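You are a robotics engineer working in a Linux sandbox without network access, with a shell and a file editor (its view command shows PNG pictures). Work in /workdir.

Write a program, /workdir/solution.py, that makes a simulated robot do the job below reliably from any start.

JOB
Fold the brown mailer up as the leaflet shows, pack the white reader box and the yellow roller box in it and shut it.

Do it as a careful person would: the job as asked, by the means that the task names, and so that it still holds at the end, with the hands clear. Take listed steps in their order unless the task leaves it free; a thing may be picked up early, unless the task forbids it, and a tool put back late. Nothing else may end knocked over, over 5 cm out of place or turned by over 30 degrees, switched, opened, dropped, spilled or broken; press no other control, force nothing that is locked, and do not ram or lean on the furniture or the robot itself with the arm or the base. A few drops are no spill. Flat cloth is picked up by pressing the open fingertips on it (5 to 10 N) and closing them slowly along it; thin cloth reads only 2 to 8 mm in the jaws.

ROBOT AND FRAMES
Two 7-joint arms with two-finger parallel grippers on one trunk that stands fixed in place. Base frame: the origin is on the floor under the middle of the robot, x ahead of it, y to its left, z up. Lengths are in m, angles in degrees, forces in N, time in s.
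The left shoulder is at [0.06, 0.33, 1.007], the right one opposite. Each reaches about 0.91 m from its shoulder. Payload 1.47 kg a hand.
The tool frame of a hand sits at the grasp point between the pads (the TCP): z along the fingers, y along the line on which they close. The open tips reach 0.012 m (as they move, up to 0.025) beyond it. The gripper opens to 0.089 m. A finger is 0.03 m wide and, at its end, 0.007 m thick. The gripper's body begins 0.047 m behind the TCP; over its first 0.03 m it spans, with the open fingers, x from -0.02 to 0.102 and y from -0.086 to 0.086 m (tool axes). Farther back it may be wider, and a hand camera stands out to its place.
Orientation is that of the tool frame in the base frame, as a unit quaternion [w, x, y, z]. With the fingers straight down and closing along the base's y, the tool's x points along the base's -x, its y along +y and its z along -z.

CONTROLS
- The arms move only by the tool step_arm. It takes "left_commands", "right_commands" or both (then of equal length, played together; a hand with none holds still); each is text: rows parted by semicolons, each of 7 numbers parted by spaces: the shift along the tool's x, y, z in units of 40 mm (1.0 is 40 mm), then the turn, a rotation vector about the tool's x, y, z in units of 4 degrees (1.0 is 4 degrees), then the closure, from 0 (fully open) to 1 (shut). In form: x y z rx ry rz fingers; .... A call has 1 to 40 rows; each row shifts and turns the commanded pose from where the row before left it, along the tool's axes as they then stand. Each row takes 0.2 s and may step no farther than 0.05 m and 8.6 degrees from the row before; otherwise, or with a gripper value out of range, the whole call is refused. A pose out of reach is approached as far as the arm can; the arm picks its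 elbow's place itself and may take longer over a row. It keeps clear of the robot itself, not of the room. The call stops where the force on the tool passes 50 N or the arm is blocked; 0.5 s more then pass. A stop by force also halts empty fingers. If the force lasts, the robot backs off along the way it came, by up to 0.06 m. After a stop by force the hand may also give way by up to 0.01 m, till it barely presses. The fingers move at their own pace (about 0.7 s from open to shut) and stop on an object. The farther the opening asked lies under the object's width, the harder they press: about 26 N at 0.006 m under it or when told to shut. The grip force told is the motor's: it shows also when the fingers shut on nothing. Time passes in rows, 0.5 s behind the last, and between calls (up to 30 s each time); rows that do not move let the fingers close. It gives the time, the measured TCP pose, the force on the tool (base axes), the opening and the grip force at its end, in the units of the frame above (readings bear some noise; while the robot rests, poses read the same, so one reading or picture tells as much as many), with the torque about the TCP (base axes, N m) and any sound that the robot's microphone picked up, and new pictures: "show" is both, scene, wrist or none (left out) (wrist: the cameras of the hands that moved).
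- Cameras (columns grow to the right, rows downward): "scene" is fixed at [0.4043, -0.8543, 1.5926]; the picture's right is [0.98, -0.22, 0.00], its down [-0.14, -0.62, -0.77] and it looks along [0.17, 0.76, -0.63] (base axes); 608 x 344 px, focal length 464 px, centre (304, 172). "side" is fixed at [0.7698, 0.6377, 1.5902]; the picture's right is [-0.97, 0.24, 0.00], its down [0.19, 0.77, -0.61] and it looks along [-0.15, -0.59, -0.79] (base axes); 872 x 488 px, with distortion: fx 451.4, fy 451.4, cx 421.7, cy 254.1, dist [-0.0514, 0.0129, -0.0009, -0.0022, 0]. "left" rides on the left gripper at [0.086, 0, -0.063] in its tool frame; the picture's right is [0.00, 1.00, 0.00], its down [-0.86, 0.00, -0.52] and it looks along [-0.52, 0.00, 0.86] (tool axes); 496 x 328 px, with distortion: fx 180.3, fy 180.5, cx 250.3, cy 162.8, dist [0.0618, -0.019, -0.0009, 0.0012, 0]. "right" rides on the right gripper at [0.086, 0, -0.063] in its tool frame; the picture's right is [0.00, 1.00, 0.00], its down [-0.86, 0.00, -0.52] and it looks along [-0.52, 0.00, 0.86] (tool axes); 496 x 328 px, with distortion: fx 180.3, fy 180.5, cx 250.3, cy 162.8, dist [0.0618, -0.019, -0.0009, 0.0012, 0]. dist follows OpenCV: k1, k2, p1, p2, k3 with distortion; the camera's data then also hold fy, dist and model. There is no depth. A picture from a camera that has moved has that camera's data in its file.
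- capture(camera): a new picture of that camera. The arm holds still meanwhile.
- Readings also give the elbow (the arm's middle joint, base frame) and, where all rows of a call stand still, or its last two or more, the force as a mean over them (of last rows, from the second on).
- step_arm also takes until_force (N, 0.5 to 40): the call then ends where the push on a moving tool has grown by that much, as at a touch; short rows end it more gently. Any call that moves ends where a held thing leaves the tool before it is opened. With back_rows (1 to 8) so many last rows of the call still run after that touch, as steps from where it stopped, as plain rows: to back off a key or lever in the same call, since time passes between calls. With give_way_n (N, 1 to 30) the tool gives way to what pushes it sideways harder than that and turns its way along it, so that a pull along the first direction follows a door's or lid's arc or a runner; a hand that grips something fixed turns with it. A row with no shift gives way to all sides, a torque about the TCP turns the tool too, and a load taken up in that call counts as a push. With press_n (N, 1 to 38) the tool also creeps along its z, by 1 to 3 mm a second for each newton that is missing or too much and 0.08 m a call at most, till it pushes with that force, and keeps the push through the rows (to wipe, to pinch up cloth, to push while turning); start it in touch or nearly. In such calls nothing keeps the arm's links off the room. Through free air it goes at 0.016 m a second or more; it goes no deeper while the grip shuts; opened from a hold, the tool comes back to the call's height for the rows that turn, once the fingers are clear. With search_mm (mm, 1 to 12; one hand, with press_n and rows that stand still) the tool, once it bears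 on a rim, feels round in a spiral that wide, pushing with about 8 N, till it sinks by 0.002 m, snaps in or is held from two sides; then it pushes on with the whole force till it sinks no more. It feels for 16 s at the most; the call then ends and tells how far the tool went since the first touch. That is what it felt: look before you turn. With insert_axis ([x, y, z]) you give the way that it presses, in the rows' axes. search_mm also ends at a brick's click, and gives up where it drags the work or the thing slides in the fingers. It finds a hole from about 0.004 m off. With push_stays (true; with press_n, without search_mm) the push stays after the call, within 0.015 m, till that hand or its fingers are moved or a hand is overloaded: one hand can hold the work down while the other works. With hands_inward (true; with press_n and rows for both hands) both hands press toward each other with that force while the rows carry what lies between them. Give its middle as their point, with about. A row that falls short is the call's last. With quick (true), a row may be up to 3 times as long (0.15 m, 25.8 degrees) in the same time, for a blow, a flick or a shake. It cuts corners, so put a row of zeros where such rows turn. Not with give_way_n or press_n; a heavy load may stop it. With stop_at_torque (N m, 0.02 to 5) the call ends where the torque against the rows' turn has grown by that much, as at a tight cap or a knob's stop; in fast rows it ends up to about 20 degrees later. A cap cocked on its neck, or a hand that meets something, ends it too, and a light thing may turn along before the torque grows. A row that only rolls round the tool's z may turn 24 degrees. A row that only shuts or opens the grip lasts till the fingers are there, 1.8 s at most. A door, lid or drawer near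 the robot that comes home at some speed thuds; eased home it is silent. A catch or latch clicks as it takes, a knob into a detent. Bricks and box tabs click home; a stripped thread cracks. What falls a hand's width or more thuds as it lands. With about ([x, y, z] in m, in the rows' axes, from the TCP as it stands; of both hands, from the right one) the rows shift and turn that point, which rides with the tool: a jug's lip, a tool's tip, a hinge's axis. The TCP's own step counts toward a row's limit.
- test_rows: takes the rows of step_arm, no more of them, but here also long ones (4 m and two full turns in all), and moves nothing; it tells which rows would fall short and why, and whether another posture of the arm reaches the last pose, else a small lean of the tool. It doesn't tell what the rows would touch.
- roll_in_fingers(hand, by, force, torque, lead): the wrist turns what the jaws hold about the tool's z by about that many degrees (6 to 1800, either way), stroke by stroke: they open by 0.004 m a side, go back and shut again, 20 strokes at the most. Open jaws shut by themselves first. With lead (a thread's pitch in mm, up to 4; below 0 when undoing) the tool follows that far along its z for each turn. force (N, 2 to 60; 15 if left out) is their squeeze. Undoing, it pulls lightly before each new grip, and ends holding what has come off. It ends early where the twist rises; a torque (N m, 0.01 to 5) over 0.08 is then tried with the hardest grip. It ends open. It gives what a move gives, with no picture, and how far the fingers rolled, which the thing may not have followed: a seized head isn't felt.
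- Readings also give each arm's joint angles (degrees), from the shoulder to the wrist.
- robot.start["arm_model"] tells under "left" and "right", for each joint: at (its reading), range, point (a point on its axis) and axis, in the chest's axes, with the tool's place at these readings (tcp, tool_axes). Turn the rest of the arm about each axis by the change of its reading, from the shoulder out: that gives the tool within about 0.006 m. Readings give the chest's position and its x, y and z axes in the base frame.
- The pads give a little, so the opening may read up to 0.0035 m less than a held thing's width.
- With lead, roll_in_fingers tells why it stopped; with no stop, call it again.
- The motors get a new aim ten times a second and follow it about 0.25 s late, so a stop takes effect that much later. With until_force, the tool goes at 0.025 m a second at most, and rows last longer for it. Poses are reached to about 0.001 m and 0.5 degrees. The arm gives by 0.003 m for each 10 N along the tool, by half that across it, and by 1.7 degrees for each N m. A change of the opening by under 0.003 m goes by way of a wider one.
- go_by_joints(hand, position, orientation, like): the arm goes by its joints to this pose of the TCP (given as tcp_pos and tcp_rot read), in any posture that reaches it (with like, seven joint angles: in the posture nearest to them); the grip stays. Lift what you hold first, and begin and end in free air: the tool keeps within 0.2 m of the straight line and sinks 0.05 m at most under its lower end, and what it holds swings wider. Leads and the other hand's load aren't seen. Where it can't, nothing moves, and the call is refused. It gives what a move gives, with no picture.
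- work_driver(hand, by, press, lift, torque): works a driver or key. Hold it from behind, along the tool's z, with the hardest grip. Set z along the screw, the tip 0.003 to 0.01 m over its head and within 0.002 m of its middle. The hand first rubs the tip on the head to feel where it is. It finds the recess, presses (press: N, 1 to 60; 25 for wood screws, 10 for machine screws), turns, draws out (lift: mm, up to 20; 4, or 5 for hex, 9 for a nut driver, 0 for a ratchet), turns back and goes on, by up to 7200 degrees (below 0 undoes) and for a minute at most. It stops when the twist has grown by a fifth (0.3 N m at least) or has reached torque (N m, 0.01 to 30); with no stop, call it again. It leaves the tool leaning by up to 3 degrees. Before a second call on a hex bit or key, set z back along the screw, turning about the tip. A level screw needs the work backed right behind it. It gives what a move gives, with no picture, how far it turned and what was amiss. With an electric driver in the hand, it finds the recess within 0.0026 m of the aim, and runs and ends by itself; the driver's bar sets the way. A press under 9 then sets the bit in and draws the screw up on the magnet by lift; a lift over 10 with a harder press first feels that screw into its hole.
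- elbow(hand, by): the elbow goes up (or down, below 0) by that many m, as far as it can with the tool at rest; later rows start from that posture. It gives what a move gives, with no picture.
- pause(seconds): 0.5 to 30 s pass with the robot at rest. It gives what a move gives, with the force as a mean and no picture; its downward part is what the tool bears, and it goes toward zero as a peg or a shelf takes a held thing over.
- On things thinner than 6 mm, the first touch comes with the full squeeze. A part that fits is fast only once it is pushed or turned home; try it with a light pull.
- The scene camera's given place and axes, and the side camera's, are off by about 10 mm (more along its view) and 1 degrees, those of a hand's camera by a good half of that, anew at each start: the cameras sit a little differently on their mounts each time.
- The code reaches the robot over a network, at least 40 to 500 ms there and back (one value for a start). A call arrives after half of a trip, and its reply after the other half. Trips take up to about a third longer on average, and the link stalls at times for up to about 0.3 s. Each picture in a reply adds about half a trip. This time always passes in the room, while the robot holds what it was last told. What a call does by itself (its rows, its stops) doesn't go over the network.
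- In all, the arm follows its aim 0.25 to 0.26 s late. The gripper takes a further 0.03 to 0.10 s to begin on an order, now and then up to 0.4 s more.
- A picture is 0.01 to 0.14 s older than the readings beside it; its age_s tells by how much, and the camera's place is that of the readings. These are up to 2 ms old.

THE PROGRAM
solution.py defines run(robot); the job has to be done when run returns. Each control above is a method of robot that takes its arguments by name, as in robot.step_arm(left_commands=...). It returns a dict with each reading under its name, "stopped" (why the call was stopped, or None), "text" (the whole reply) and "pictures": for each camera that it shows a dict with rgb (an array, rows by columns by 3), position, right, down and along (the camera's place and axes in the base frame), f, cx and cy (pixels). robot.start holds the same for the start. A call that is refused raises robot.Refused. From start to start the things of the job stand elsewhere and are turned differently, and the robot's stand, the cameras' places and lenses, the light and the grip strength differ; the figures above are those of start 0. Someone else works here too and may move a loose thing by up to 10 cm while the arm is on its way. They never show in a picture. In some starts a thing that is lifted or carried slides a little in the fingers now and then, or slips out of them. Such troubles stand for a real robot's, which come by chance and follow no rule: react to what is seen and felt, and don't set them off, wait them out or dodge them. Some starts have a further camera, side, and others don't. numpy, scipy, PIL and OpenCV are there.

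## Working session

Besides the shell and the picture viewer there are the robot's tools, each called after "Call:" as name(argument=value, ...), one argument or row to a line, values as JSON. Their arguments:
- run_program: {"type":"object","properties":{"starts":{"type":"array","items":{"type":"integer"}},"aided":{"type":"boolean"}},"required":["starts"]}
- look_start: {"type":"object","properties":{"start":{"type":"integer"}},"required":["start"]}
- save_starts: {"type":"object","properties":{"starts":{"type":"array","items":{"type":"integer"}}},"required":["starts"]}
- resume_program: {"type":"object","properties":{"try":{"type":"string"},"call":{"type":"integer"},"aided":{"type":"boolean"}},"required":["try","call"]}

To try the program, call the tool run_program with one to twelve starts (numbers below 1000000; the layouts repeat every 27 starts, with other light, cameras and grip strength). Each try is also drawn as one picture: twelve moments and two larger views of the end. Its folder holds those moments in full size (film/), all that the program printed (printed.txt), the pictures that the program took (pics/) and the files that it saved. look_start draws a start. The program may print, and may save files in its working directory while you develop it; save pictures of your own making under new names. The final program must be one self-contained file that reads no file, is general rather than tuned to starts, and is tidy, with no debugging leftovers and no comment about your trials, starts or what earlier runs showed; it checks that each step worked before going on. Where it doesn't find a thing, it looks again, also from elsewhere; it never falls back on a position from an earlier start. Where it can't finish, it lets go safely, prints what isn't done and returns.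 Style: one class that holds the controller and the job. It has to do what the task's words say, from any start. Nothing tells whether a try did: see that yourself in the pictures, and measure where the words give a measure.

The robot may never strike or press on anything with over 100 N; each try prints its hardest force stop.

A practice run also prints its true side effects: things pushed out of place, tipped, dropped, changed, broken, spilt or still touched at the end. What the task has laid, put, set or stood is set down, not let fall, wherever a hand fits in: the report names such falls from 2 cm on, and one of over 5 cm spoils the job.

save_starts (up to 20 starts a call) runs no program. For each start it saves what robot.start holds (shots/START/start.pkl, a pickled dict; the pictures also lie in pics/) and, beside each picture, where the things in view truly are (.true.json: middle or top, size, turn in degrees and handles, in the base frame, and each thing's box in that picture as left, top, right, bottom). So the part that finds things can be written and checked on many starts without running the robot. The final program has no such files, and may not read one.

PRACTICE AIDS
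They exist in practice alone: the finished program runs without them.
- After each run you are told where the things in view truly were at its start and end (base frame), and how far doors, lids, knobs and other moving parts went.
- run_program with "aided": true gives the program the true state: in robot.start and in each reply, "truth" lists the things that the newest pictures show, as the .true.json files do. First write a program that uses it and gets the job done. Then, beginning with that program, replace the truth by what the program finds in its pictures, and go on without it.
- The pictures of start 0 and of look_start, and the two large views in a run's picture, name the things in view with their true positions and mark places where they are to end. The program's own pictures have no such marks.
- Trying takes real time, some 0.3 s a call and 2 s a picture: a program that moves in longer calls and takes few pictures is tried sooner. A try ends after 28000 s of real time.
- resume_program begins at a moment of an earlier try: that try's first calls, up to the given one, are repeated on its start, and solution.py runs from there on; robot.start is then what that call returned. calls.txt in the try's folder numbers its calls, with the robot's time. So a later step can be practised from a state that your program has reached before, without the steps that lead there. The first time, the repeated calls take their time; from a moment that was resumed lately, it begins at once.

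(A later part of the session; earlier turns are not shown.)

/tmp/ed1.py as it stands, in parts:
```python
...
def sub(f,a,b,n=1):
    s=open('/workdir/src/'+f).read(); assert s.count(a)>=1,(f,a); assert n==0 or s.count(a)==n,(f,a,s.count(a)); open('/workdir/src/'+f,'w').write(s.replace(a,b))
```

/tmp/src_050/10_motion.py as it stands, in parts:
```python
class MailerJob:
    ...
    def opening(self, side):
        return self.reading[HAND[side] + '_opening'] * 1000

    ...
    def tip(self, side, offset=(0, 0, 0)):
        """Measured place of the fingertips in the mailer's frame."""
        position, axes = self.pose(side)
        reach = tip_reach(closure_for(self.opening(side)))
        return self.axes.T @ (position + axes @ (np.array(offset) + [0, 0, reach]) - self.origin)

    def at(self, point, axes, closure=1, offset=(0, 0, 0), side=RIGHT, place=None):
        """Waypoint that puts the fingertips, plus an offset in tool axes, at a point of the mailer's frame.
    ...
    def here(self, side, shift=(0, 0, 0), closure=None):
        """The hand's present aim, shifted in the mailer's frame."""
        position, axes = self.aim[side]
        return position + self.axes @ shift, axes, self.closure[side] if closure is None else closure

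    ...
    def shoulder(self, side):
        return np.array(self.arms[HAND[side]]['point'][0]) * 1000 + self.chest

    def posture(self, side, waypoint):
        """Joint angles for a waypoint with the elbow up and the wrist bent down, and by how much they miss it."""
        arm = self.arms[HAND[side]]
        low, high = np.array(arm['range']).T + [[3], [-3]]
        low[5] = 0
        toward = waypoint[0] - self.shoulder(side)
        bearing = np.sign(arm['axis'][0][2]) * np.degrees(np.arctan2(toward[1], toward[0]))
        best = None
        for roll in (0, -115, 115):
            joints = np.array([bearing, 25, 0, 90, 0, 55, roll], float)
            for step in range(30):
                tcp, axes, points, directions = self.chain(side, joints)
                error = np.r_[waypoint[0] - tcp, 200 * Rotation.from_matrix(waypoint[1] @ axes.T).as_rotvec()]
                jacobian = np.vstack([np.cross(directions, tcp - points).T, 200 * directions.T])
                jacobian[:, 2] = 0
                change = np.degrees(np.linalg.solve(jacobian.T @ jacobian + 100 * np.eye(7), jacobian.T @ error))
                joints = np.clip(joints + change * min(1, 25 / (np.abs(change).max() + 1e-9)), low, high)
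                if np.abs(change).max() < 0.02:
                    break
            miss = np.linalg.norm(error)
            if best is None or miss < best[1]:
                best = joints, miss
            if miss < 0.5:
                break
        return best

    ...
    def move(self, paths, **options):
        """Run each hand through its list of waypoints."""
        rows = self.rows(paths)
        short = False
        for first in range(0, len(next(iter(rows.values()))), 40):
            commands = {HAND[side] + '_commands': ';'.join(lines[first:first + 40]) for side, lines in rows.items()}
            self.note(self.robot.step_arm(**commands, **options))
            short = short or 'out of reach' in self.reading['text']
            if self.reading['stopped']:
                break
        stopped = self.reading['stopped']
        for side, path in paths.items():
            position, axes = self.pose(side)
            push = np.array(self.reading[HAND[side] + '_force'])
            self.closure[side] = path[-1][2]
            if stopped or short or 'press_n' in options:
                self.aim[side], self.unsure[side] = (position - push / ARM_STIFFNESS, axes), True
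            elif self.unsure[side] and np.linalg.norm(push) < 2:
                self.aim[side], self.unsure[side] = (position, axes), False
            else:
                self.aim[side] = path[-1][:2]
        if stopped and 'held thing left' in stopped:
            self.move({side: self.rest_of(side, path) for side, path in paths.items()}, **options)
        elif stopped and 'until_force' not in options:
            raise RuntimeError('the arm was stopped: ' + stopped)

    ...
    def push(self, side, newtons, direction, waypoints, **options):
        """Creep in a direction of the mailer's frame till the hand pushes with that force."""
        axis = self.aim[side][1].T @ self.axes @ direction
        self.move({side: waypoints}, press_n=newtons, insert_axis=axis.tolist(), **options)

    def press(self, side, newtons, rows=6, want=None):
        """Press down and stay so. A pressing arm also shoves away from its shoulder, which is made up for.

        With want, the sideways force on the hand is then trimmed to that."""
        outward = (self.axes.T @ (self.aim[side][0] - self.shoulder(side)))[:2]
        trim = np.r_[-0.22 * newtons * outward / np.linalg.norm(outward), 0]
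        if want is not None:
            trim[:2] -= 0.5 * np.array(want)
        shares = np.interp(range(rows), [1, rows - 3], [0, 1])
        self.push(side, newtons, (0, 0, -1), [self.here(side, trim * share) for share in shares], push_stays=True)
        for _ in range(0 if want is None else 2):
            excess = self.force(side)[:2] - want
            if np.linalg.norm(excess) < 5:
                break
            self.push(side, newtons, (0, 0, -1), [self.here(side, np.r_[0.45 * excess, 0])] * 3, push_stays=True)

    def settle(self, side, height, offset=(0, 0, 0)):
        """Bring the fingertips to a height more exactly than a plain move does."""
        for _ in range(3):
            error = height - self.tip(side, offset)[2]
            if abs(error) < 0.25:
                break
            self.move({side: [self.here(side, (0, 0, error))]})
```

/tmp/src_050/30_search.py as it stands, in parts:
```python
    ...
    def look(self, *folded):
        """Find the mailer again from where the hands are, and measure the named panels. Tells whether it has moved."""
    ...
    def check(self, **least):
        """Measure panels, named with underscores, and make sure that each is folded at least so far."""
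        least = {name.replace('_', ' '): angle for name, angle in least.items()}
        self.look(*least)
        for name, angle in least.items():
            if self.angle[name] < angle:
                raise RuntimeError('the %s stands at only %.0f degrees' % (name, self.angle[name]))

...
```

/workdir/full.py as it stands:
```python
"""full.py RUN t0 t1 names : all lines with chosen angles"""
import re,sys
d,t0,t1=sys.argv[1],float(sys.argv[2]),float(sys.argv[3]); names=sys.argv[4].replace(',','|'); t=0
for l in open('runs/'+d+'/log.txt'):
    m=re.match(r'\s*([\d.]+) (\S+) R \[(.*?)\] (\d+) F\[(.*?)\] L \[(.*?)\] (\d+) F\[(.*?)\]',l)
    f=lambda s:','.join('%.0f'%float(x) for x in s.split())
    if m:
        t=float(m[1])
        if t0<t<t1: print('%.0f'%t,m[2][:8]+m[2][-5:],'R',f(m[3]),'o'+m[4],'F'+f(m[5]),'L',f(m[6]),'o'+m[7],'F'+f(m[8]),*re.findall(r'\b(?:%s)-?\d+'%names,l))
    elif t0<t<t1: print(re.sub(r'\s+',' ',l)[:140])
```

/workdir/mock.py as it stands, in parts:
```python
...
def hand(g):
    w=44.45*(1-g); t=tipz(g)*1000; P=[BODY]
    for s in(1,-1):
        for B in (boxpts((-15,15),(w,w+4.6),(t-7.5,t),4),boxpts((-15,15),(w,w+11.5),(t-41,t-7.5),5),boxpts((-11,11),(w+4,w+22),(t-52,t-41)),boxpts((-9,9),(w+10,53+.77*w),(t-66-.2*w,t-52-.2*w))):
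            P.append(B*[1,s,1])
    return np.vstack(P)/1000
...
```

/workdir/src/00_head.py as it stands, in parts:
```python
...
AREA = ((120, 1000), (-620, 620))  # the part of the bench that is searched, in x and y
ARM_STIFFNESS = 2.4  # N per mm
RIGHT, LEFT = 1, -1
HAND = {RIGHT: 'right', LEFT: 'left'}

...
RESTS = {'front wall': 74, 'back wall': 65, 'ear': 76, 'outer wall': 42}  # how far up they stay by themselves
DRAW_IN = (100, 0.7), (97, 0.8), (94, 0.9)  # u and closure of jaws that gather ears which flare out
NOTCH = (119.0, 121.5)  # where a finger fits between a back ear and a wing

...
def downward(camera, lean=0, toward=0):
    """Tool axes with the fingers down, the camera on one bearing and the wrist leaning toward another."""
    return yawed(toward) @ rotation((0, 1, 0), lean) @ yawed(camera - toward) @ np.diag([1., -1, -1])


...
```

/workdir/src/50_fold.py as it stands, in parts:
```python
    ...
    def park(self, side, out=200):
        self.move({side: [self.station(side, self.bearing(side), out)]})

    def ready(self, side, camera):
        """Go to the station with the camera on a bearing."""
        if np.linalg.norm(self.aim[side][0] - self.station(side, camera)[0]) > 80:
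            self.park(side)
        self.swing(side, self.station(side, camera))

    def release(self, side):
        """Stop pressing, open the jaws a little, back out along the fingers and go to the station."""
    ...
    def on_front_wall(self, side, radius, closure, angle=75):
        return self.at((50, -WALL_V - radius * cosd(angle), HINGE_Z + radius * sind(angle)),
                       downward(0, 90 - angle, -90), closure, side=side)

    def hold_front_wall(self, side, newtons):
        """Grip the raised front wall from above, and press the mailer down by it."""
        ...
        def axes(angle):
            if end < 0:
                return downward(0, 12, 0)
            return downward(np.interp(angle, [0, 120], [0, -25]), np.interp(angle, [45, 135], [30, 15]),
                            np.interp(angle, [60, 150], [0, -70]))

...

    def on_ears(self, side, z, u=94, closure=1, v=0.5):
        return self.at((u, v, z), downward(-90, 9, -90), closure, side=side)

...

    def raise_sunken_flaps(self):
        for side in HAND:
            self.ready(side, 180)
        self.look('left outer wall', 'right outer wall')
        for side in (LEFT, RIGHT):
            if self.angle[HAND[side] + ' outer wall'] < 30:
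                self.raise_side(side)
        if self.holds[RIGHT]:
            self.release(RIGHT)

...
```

```bash
cd /workdir; for r in runs/04[2-9]* runs/050*; do [ -f $r/log.txt ] && echo $r $(grep "fold_front_wall\|start_back\|fold_back" $r/log.txt | grep -v LOOK | grep -o " fw[0-9]*" | uniq | tr -d '\n' | sed 's/fw//g' | cut -c1-70) '|' $(grep "fold_back" $r/log.txt | grep -v LOOK | grep -o " bw[0-9]*" | uniq | tr -d '\n' | sed 's/bw//g'| cut -c1-40); done | grep -v "  *|$" | cut -c6-140; grep -n "def front\|def overfold\|def over" -A12 steps_041.py | head -40 | cut -c1-200
```

```text
044_start13 1 143 72 48 60 74 72 | 19 140 68
044_start2 143 71 48 62 75 71 | 19 20 140 68
044_start20 143 72 49 63 75 72 | 19 140 67
044_start25 143 74 49 62 75 76 74 | 18 140 69
047_start13 142 72 49 63 75 72 | 18 20 139 68
047_start2 144 72 48 62 75 72 | 19 140 68
047_start25 143 73 72 49 62 75 73 72 | 18 140 69
048_start1 146 74 49 63 75 74 | 18 20 139 68
048_start3 142 72 48 62 75 72 | 19 140 69
048_start6 142 72 48 62 75 72 | 19 140 68
048_start7 143 72 48 61 75 72 | 19 140 68
048_start8 144 73 49 62 75 73 | 18 140 68
050_start20 144 72 48 63 75 72 | 20 140 68
050_start7 143 72 49 63 75 72 | 19 20 139 68
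050_start9 144 72 48 62 75 72 | 18 20 140 68
21:def front(c,N=12,A=149):
22-    W=c.W; off=(15,0,0); RL=ori(90,20,90); RR=ori(90,1,90); U=35
23-    c.hold('left',(-15,24),RL,0,f=30,other=dict(right=[W([U,-128,15],RR,1,off)]),want=(0,3))
24-    c.locate('side')
25-    c.play(right=[W([U,-122,1.2],RR,1,off)]); settle(c,'right',.4,off)
26-    c.play(right=[c.here('right')]*7,press_n=N,insert_axis=c.axis('right',[0,1,0]))
27-    t=c.tip('right',off);print('edge',t,c.F('right'))
28-    P=lambda a,r,u=U:[u,-56.5-r*cosd(a)-1.3*sind(a),1.2+r*sind(a)-1.3*cosd(a)]
29-    r=min(-56.5-t[1],61)-2
30-    c.play(right=[W(P(a,r),RR,1,off) for a in range(4,57,4)])
31-    print('lift',c.F('right'),c.ang('front wall'))
32-    R2=lambda a:ori(90,np.interp(a,[115,150],[35,17]),-90); U=80
33-    c.play(right=[W(P(56,70),RR,1,off),W(P(30,82,50),ori(90,15,-90),1,off),W([U,-130,20],R2(0),1,off)]+[W(P(a,52,U),R2(a),1,off) for a in [*range(20,141,10),A]])
```

```bash
cd /workdir
cat > /tmp/e1.py <<'E'
exec(open('/tmp/ed1.py').read())
s=open('/workdir/src/50_fold.py').read()
a=s.index('    def on_ears('); b=s.index('    def raise_sunken_flaps(')
new='''    def on_ears(self, side, u, v, z, closure):
        return self.at((u, v, z), downward(-90, 9, -90), closure, side=side)

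    def pinch_ears(self, side, v, z):
        """Come down astride of the tips of two ears that flare out, draw them in and pinch them at a height."""
        high = max(z, 27)
        self.move({side: [self.on_ears(side, 102, v, high + rise, 0.6) for rise in (60, 30, 10, 0)]
                   + [self.on_ears(side, u, v, high, closure) for u, closure in ((100, 0.7), (97, 0.8), (94, 0.9))]
                   + [self.on_ears(side, 92, v, height, 0.9) for height in np.linspace(high, z + 1, 3)]})
        self.settle(side, z)
        self.move({side: [self.here(side, closure=1)] * 2})
        if not 1.2 < self.opening(side) < 7:
            raise RuntimeError('the %s hand missed the ears' % HAND[side])
        self.holds[side] = 'ears'

    def drag_ears(self, side, newtons):
        """Pull pinched ears down till the fingers stand on the base. An ear that is down already slides in the jaws."""
        self.press(side, newtons, 14)
        for _ in range(3):
            if self.tip(side)[2] < LANDED + 1.5:
                return
            self.push(side, 38, (0, 0, -1), [self.here(side)] * 10, push_stays=True)
        raise RuntimeError('the %s ears do not come down' % HAND[side])

    def leave_ears(self, side):
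        u, v, z = self.tip(side) * (side, 1, 1)
        self.move({side: [self.on_ears(side, u, v, z + 1, closure) for closure in (self.closure[side], 0.91)]
                   + [self.on_ears(side, 93, v, height, 0.91) for height in np.linspace(z + 2, 50, 4)]
                   + [self.on_ears(side, 96, v, 62, 0.8), self.on_ears(side, 100, v, 110, 0.75)]})
        self.holds[side] = None
        self.angle.update({HAND[side] + ' front ear': 86, HAND[side] + ' back ear': 82})

    def square_walls(self):
        """Hold the front wall upright and pull the back wall up by the right ears; the left ears finish and keep that.

        The back wall must not pass upright, where the lid's wings would be in the way of the side flaps."""
        if not self.holds[LEFT]:
            self.raise_sunken_flaps()
        self.ready(RIGHT, -90)
        self.hold_front_wall(LEFT, 0)
        self.move({RIGHT: [self.on_ears(RIGHT, 125, -30, 150, 0.6), self.on_ears(RIGHT, 102, 6.5, 110, 0.6)],
                   LEFT: [self.on_front_wall(LEFT, 18, 1, angle) for angle in (80, 85, 91)]})
        self.press(LEFT, 10, 5)
        self.angle.update({'front wall': 91, 'right front ear': 86, 'left front ear': 86})
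        self.look('back wall')
        self.pinch_ears(RIGHT, 6.5, min(LANDED + (92.5 - self.angle['back wall']) / EAR_GAIN, 33))
        self.drag_ears(RIGHT, 38)
        u, v, z = self.tip(RIGHT)
        self.move({RIGHT: [self.on_ears(RIGHT, u, v, z + rise, 1) for rise in (0, 1.5)]})
        self.settle(RIGHT, z + 3)
        self.angle.update({'front wall': 89, 'back wall': 87, 'right front ear': 90, 'right back ear': 90,
                           'left back ear': 83, 'right outer wall': 27, 'left outer wall': 32})
        self.release(LEFT)
        self.ready(LEFT, -90)
        self.move({LEFT: [self.on_ears(LEFT, 110, -50, 140, 0.6), self.on_ears(LEFT, 102, 1, 110, 0.6)]})
        self.check(back_wall=76)
        self.pinch_ears(LEFT, 1, LANDED + max((89 - self.angle['back wall']) / EAR_GAIN, 0.3))
        self.move({RIGHT: [self.here(RIGHT, (0, 0, 1), 0.91)]})
        self.drag_ears(LEFT, 24)
        self.leave_ears(RIGHT)
        self.park(RIGHT)
        self.angle.update({'back wall': 88, 'left front ear': 92, 'left back ear': 92, 'left outer wall': 25})
        self.check(back_wall=85)

'''
open('/workdir/src/50_fold.py','w').write(s[:a]+new+s[b:])
sub('00_head.py',"""DRAW_IN = (100, 0.7), (97, 0.8), (94, 0.9)  # u and closure of jaws that gather ears which flare out
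""","""EAR_GAIN = 1.1  # degrees that a wall rises for each mm that the tip of its ear goes down
LANDED = 5.4  # height of the fingertips on the ears when they stand on the base
""")
sub('00_head.py',"""ARM_STIFFNESS = 2.4  # N per mm
""","""ARM_STIFFNESS = 2.4  # N per mm
ARM_SHOVE = 0.23  # mm per N that a hand which presses down strays away from its shoulder
""")
sub('10_motion.py',"""                self.aim[side], self.unsure[side] = (position - push / ARM_STIFFNESS, axes), True""",
"""                strain = push / ARM_STIFFNESS + ARM_SHOVE * push[2] * self.outward(side)
                self.aim[side], self.unsure[side] = (position - strain, axes), True""")
sub('10_motion.py',"""        outward = (self.axes.T @ (self.aim[side][0] - self.shoulder(side)))[:2]
        trim = np.r_[-0.22 * newtons * outward / np.linalg.norm(outward), 0]
""","""        trim = -ARM_SHOVE * newtons * self.axes.T @ self.outward(side)
""")
sub('10_motion.py',"""    def posture(self""","""    def outward(self, side):
        \"\"\"Level direction from the shoulder to the hand.\"\"\"
        way = (self.aim[side][0] - self.shoulder(side)) * (1, 1, 0)
        return way / np.linalg.norm(way)

    def posture(self""")
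E
python /tmp/e1.py; python build.py 10 1 /workdir/runs/050_start20/stage8.pkl && python -c "import solution"; grep -n "press_n\|self.push(\|self.press(" src/*.py | cut -c1-150; sed -n '/def lift_front_edge/,/def fold_front_wall/p' src/50_fold.py
```

```text
src/10_motion.py:162:            if stopped or short or 'press_n' in options:
src/10_motion.py:200:        self.move({side: waypoints}, press_n=newtons, insert_axis=axis.tolist(), **options)
src/10_motion.py:210:        self.push(side, newtons, (0, 0, -1), [self.here(side, trim * share) for share in shares], push_stays=True)
src/10_motion.py:215:            self.push(side, newtons, (0, 0, -1), [self.here(side, np.r_[0.45 * excess, 0])] * 3, push_stays=True)
src/40_slide.py:87:        self.move({side: [self.here(side)] * 5 for side in HAND}, press_n=8)
src/40_slide.py:93:                   for side, grip in grips.items()}, press_n=8)
src/50_fold.py:41:        self.press(LEFT, newtons, 8, want)
src/50_fold.py:60:            self.press(side, newtons)
src/50_fold.py:71:            self.press(side, 18)
src/50_fold.py:83:        self.push(RIGHT, 15, (0, 1, 0), [self.here(RIGHT)] * 7)
src/50_fold.py:270:        self.press(side, newtons, 14)
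src/50_fold.py:274:            self.push(side, 38, (0, 0, -1), [self.here(side)] * 10, push_stays=True)
src/50_fold.py:295:        self.press(LEFT, 10, 5)
src/50_fold.py:374:            self.press(side, 34, 10)
src/50_fold.py:378:                self.press(side, 25)
src/70_shut.py:58:        self.press(LEFT, 15)
    def lift_front_edge(self):
        """Push against the blank's front edge with the narrow side of the fingers, and lift it by friction."""
        def at_edge(out, z):
            return self.at((35, -WALL_V - out, z), downward(90, 1, 90), 1, NARROW)

        self.move({RIGHT: [at_edge(out, z) for out, z in ((74, 60), (72, 15), (69, 6), (66, 1.2))]})
        self.settle(RIGHT, 0.4, NARROW)
        self.push(RIGHT, 15, (0, 1, 0), [self.here(RIGHT)] * 7)
        radius = -WALL_V - self.tip(RIGHT, NARROW)[1]
        if abs(radius - 60) > 7:
            raise RuntimeError('the finger missed the front edge')
        self.strokes(RIGHT, [at_edge(*swung(angle, min(radius, 61) - 9 + angle / 14))
                             for angle in (*range(3, 25, 3), *range(28, 57, 4))], [at_edge(*swung(56, 70))])
        self.move({RIGHT: [at_edge(90, 90)]})

    def fold_front_wall(self):
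```

```bash
cd /workdir && ls runs | tail -5 && wc -l src/*.py
```

```text
050_start9
051_start20
052_start20
053_start20
054_start20
  126 src/00_head.py
   46 src/05_model.py
  223 src/10_motion.py
  194 src/20_vision.py
  135 src/30_search.py
  120 src/40_slide.py
  396 src/50_fold.py
  154 src/60_pack.py
  107 src/70_shut.py
   56 src/90_run.py
 1557 total
```

Call:
resume_program(
  try="050_start20",
  call=151,
  aided=true,
)

```text
start 20: the program ran to its end; ended at 393 s after 79 calls; force stops 0; side effects: none; picture: runs/055_start20/film.png
truly, at the start (base frame, m): brown mailer middle [0.485, -0.08, 0.742], turned -26.0 degrees; white reader box middle [0.587, -0.321, 0.749], turned 26.0 degrees; brown mailer inside top [0.487, -0.077, 0.743], turned -26.0 degrees; yellow roller box middle [0.63, 0.359, 0.749], turned -174.0 degrees; brown mailer left lid wing middle [0.463, 0.123, 0.742], turned to -0.0 degrees (shut 90.0, open 0.0); spare printer module middle [0.521, 0.285, 0.756], turned -96.0 degrees; brown mailer left back ear middle [0.415, 0.05, 0.742], turned to -0.0 degrees (shut 90.0, open 0.0); red keypad box middle [0.302, 0.241, 0.749], turned -97.0 degrees; brown mailer lid middle [0.561, 0.074, 0.742], turned to -0.0 degrees (shut 90.0, open 0.0); brown mailer tuck flap middle [0.597, 0.148, 0.741], turned to 0.0 degrees (shut 90.0, open 0.0); brown mailer back wall middle [0.524, -0.002, 0.742], turned to 0.0 degrees (shut 90.0, open 0.0); brown mailer left wall top middle [0.339, -0.008, 0.742], turned to -0.0 degrees (shut 90.0, open 0.0); brown mailer left inner wall middle [0.309, 0.007, 0.742], turned to -0.0 degrees (shut 90.0, open 0.0); brown mailer left outer wall middle [0.369, -0.023, 0.742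], turned to 0.0 degrees (shut 90.0, open 0.0); brown mailer right lid wing middle [0.66, 0.027, 0.742], turned to -0.0 degrees (shut 90.0, open 0.0); brown mailer left front ear middle [0.34, -0.104, 0.742], turned to -0.0 degrees (shut 90.0, open 0.0)
truly, at the end (base frame, m): brown mailer middle [0.415, 0.018, 0.741], turned -87.0 degrees; white reader box middle [0.587, -0.321, 0.749], turned 26.0 degrees; brown mailer inside top [0.419, 0.018, 0.743], turned -87.0 degrees; yellow roller box middle [0.63, 0.359, 0.749], turned -174.0 degrees; brown mailer left lid wing middle [0.47, 0.131, 0.858], turned to 0.7 degrees (shut 90.0, open 0.0); brown mailer right lid wing middle [0.481, -0.088, 0.858], turned to 0.7 degrees (shut 90.0, open 0.0); brown mailer left wall top middle [0.41, 0.113, 0.803], turned to 80.7 degrees (shut 90.0, open 0.0); brown mailer right wall top middle [0.42, -0.077, 0.802], turned to 92.2 degrees (shut 90.0, open 0.0); brown mailer tuck flap middle [0.479, 0.021, 0.939], turned to 0.0 degrees (shut 90.0, open 0.0); brown mailer left outer wall middle [0.41, 0.117, 0.772], turned to 89.6 degrees (shut 90.0, open 0.0); brown mailer left inner wall middle [0.41, 0.11, 0.774], turned to 98.6 degrees (shut 90.0, open 0.0); brown mailer right front ear middle [0.389, -0.078, 0.77], turned to 89.5 degrees (shut 90.0, open 0.0); brown mailer left front ear middle [0.379, 0.112, 0.77], turned to 89.5 degrees (shut 90.0, open 0.0); brown mailer right outer wall middle [0.42, -0.08, 0.772], turned to 89.5 degrees (shut 90.0, open 0.0); brown mailer right inner wall middle [0.419, -0.073, 0.772], turned to 87.1 degrees (shut 90.0, open 0.0); brown mailer left back ear middle [0.443, 0.115, 0.772], turned to 89.5 degrees (shut 90.0, open 0.0)
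truly, parts that move: brown mailer left lid wing turns from 90 (shut) to 0 (open) degrees: -0 at the start, -0 to 0.8 on the way, 0.7 at the end; brown mailer left back ear turns from 90 (shut) to 0 (open) degrees: -0 at the start, -0 to 92.5 on the way, 89.5 at the end; brown mailer lid turns from 90 (shut) to 0 (open) degrees: -0 at the start, -0 to -0 on the way, -0 at the end; brown mailer tuck flap turns from 90 (shut) to 0 (open) degrees: 0 at the start, 0 to 0 on the way, 0 at the end; brown mailer back wall turns from 90 (shut) to 0 (open) degrees: 0 at the start, 0 to 88.7 on the way, 87.9 at the end; brown mailer left wall top turns from 90 (shut) to 0 (open) degrees: -0 at the start, -0 to 99 on the way, 80.7 at the end; brown mailer left inner wall turns from 90 (shut) to 0 (open) degrees: -0 at the start, -0 to 109.6 on the way, 98.6 at the end; brown mailer left outer wall turns from 90 (shut) to 0 (open) degrees: 0 at the start, 0 to 90.4 on the way, 89.6 at the end
quit at 393.1
```

```bash
cd /workdir && cat runs/055_start20/printed.txt | tail -20; python lg.py 055_start20 0 1000 nolook | cut -c1-200 | head -90
```

```text
quit at 393.1
== STAGE 8 stand the walls upright 259.8 
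261 square_wa:1135 R(199 -43 210)o0 L(-51 -62 18)o3 G23,25 fw75 lfe74 low41 lbe75 bw60 rfe77 row42 rbe75
266 square_wa:1137 R(104 6 111)o36 L(-50 -55 19)o3 F-0,0,2 G0,25 fw90 lfe85 low34 rfe86 row37
268 square_wa:1139 L(-50 -55 18)o3 F-1,-1,10
272 pinch_ear:1103 R(93 7 34)o8 L(-50 -57 18)o3 F1,2,5 rbe89 rfe89
274 pinch_ear:1106 L(-50 -57 18)o3 F0,-0,9
275 pinch_ear:1107 R(93 7 33)o3 L(-50 -57 18)o3 F-1,-1,12 G26,25 rfe92 rbe92
279 drag_ears:1114 R(93 4 20)o3 F3,-7,32 L(-50 -56 18)o3 F-0,3,14 fw92 lfe88 bw74
281 drag_ears:1118 R(93 3 6)o3 F5,-10,37 L(-50 -57 18)o3 F2,6,7 row33 low22 lbe78 bw89
282 square_wa:1145 R(94 3 7)o3 F-0,-3,6 L(-50 -57 18)o3 F-1,1,9 row30 lfe86 low25
283 square_wa:1146 R(95 3 7)o3 rfe90 rbe90
284 square_wa:1146 R(95 2 8)o3 F-1,0,-4 low27
285 square_wa:1146 R(95 2 9)o3 F-0,-0,-4
300 pinch_ear:1103 R(96 1 10)o3 L(-91 1 8)o10 F0,-1,2 lfe90 lbe90 fw90 low31
301 pinch_ear:1106 L(-91 1 6)o10 F0,-2,5 low26
302 pinch_ear:1106 low23
304 pinch_ear:1107 L(-91 2 6)o4 F-3,-1,8 G25,25 lfe92 lbe92 low28
305 square_wa:1154 R(95 0 12)o8 L(-91 2 6)o3 F-3,-1,4 G0,25
308 drag_ears:1114 L(-91 2 5)o4 F-3,0,25 fw92
312 leave_ear:1123 R(100 1 109)o22 rbe82 rfe87
== STAGE 9 roll in the right wall 313.0 
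315 roll_side:1191 R(198 -41 210)o22 L(-93 2 5)o4 F-2,1,25
326 roll_side:1196 R(110 -31 107)o0 riw4 rwt4 rfe89 row88
329 roll_side:1200 R(78 -30 89)o0 F3,-0,1 riw13 rwt35 row90 rbe90
331 roll_side:1200 R(88 -30 63)o65 F0,-0,2 G0,25 rwt76 riw20 row88
333 roll_side:1200 R(82 -30 14)o40 riw50 row90 rwt99
 !! stopped in row 7 (right hand): the held thing left the tool; the commanded pose is now the measured one 
334 roll_side:1200 R(81 -29 13)o39 F2,-2,4
336 roll_side:1200 R(95 -29 18)o10 F2,-0,-2 G6,25 riw109 rwt69
340 latch:1218 R(96 -29 13)o9 F10,-5,34 riw104 rwt76
341 latch:1219 R(97 -32 73)o22 G0,25 riw102
344 latch:1222 R(93 -29 63)o0 F0,-1,26 rwt93 riw87
 !! heard: click, click 
348 latch:1226 R(200 -43 211)o0 L(-92 2 5)o4 F-2,0,24
== STAGE 10 roll in the left wall 347.8 
352 hold_side:911 R(96 -24 42)o10 F2,-2,-0 G28,25
354 hold_side:915 R(95 -23 40)o10 F3,-2,16
356 leave_ear:1123 L(-101 2 110)o22 G28,0 lbe82 lfe86
358 roll_side:1191 R(95 -23 40)o10 F4,-4,19 L(-203 -19 209)o22
363 roll_side:1195 L(-234 -30 59)o0 low31
371 roll_side:1196 R(94 -23 40)o10 F3,-3,19 L(-109 -30 107)o0 liw4 lwt4 lfe89 low89
373 roll_side:1200 L(-78 -30 90)o0 F-3,-1,2 liw13 lwt35 lbe90
376 roll_side:1200 R(94 -23 40)o10 F4,-1,16 L(-87 -31 65)o66 G28,0 lwt82 liw10
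378 roll_side:1200 L(-82 -30 14)o38 liw50 lwt99
380 roll_side:1200 L(-96 -31 19)o11 G28,8 liw110 lwt69
381 latch:1215 L(-96 -31 19)o9 F-1,-0,-2 G28,24
384 latch:1218 L(-97 -30 13)o10 F-7,-3,32 liw100 lwt81
 !! heard: click, click 
388 latch:1226 R(94 -22 40)o10 F3,-2,19 L(-203 -19 210)o23
```

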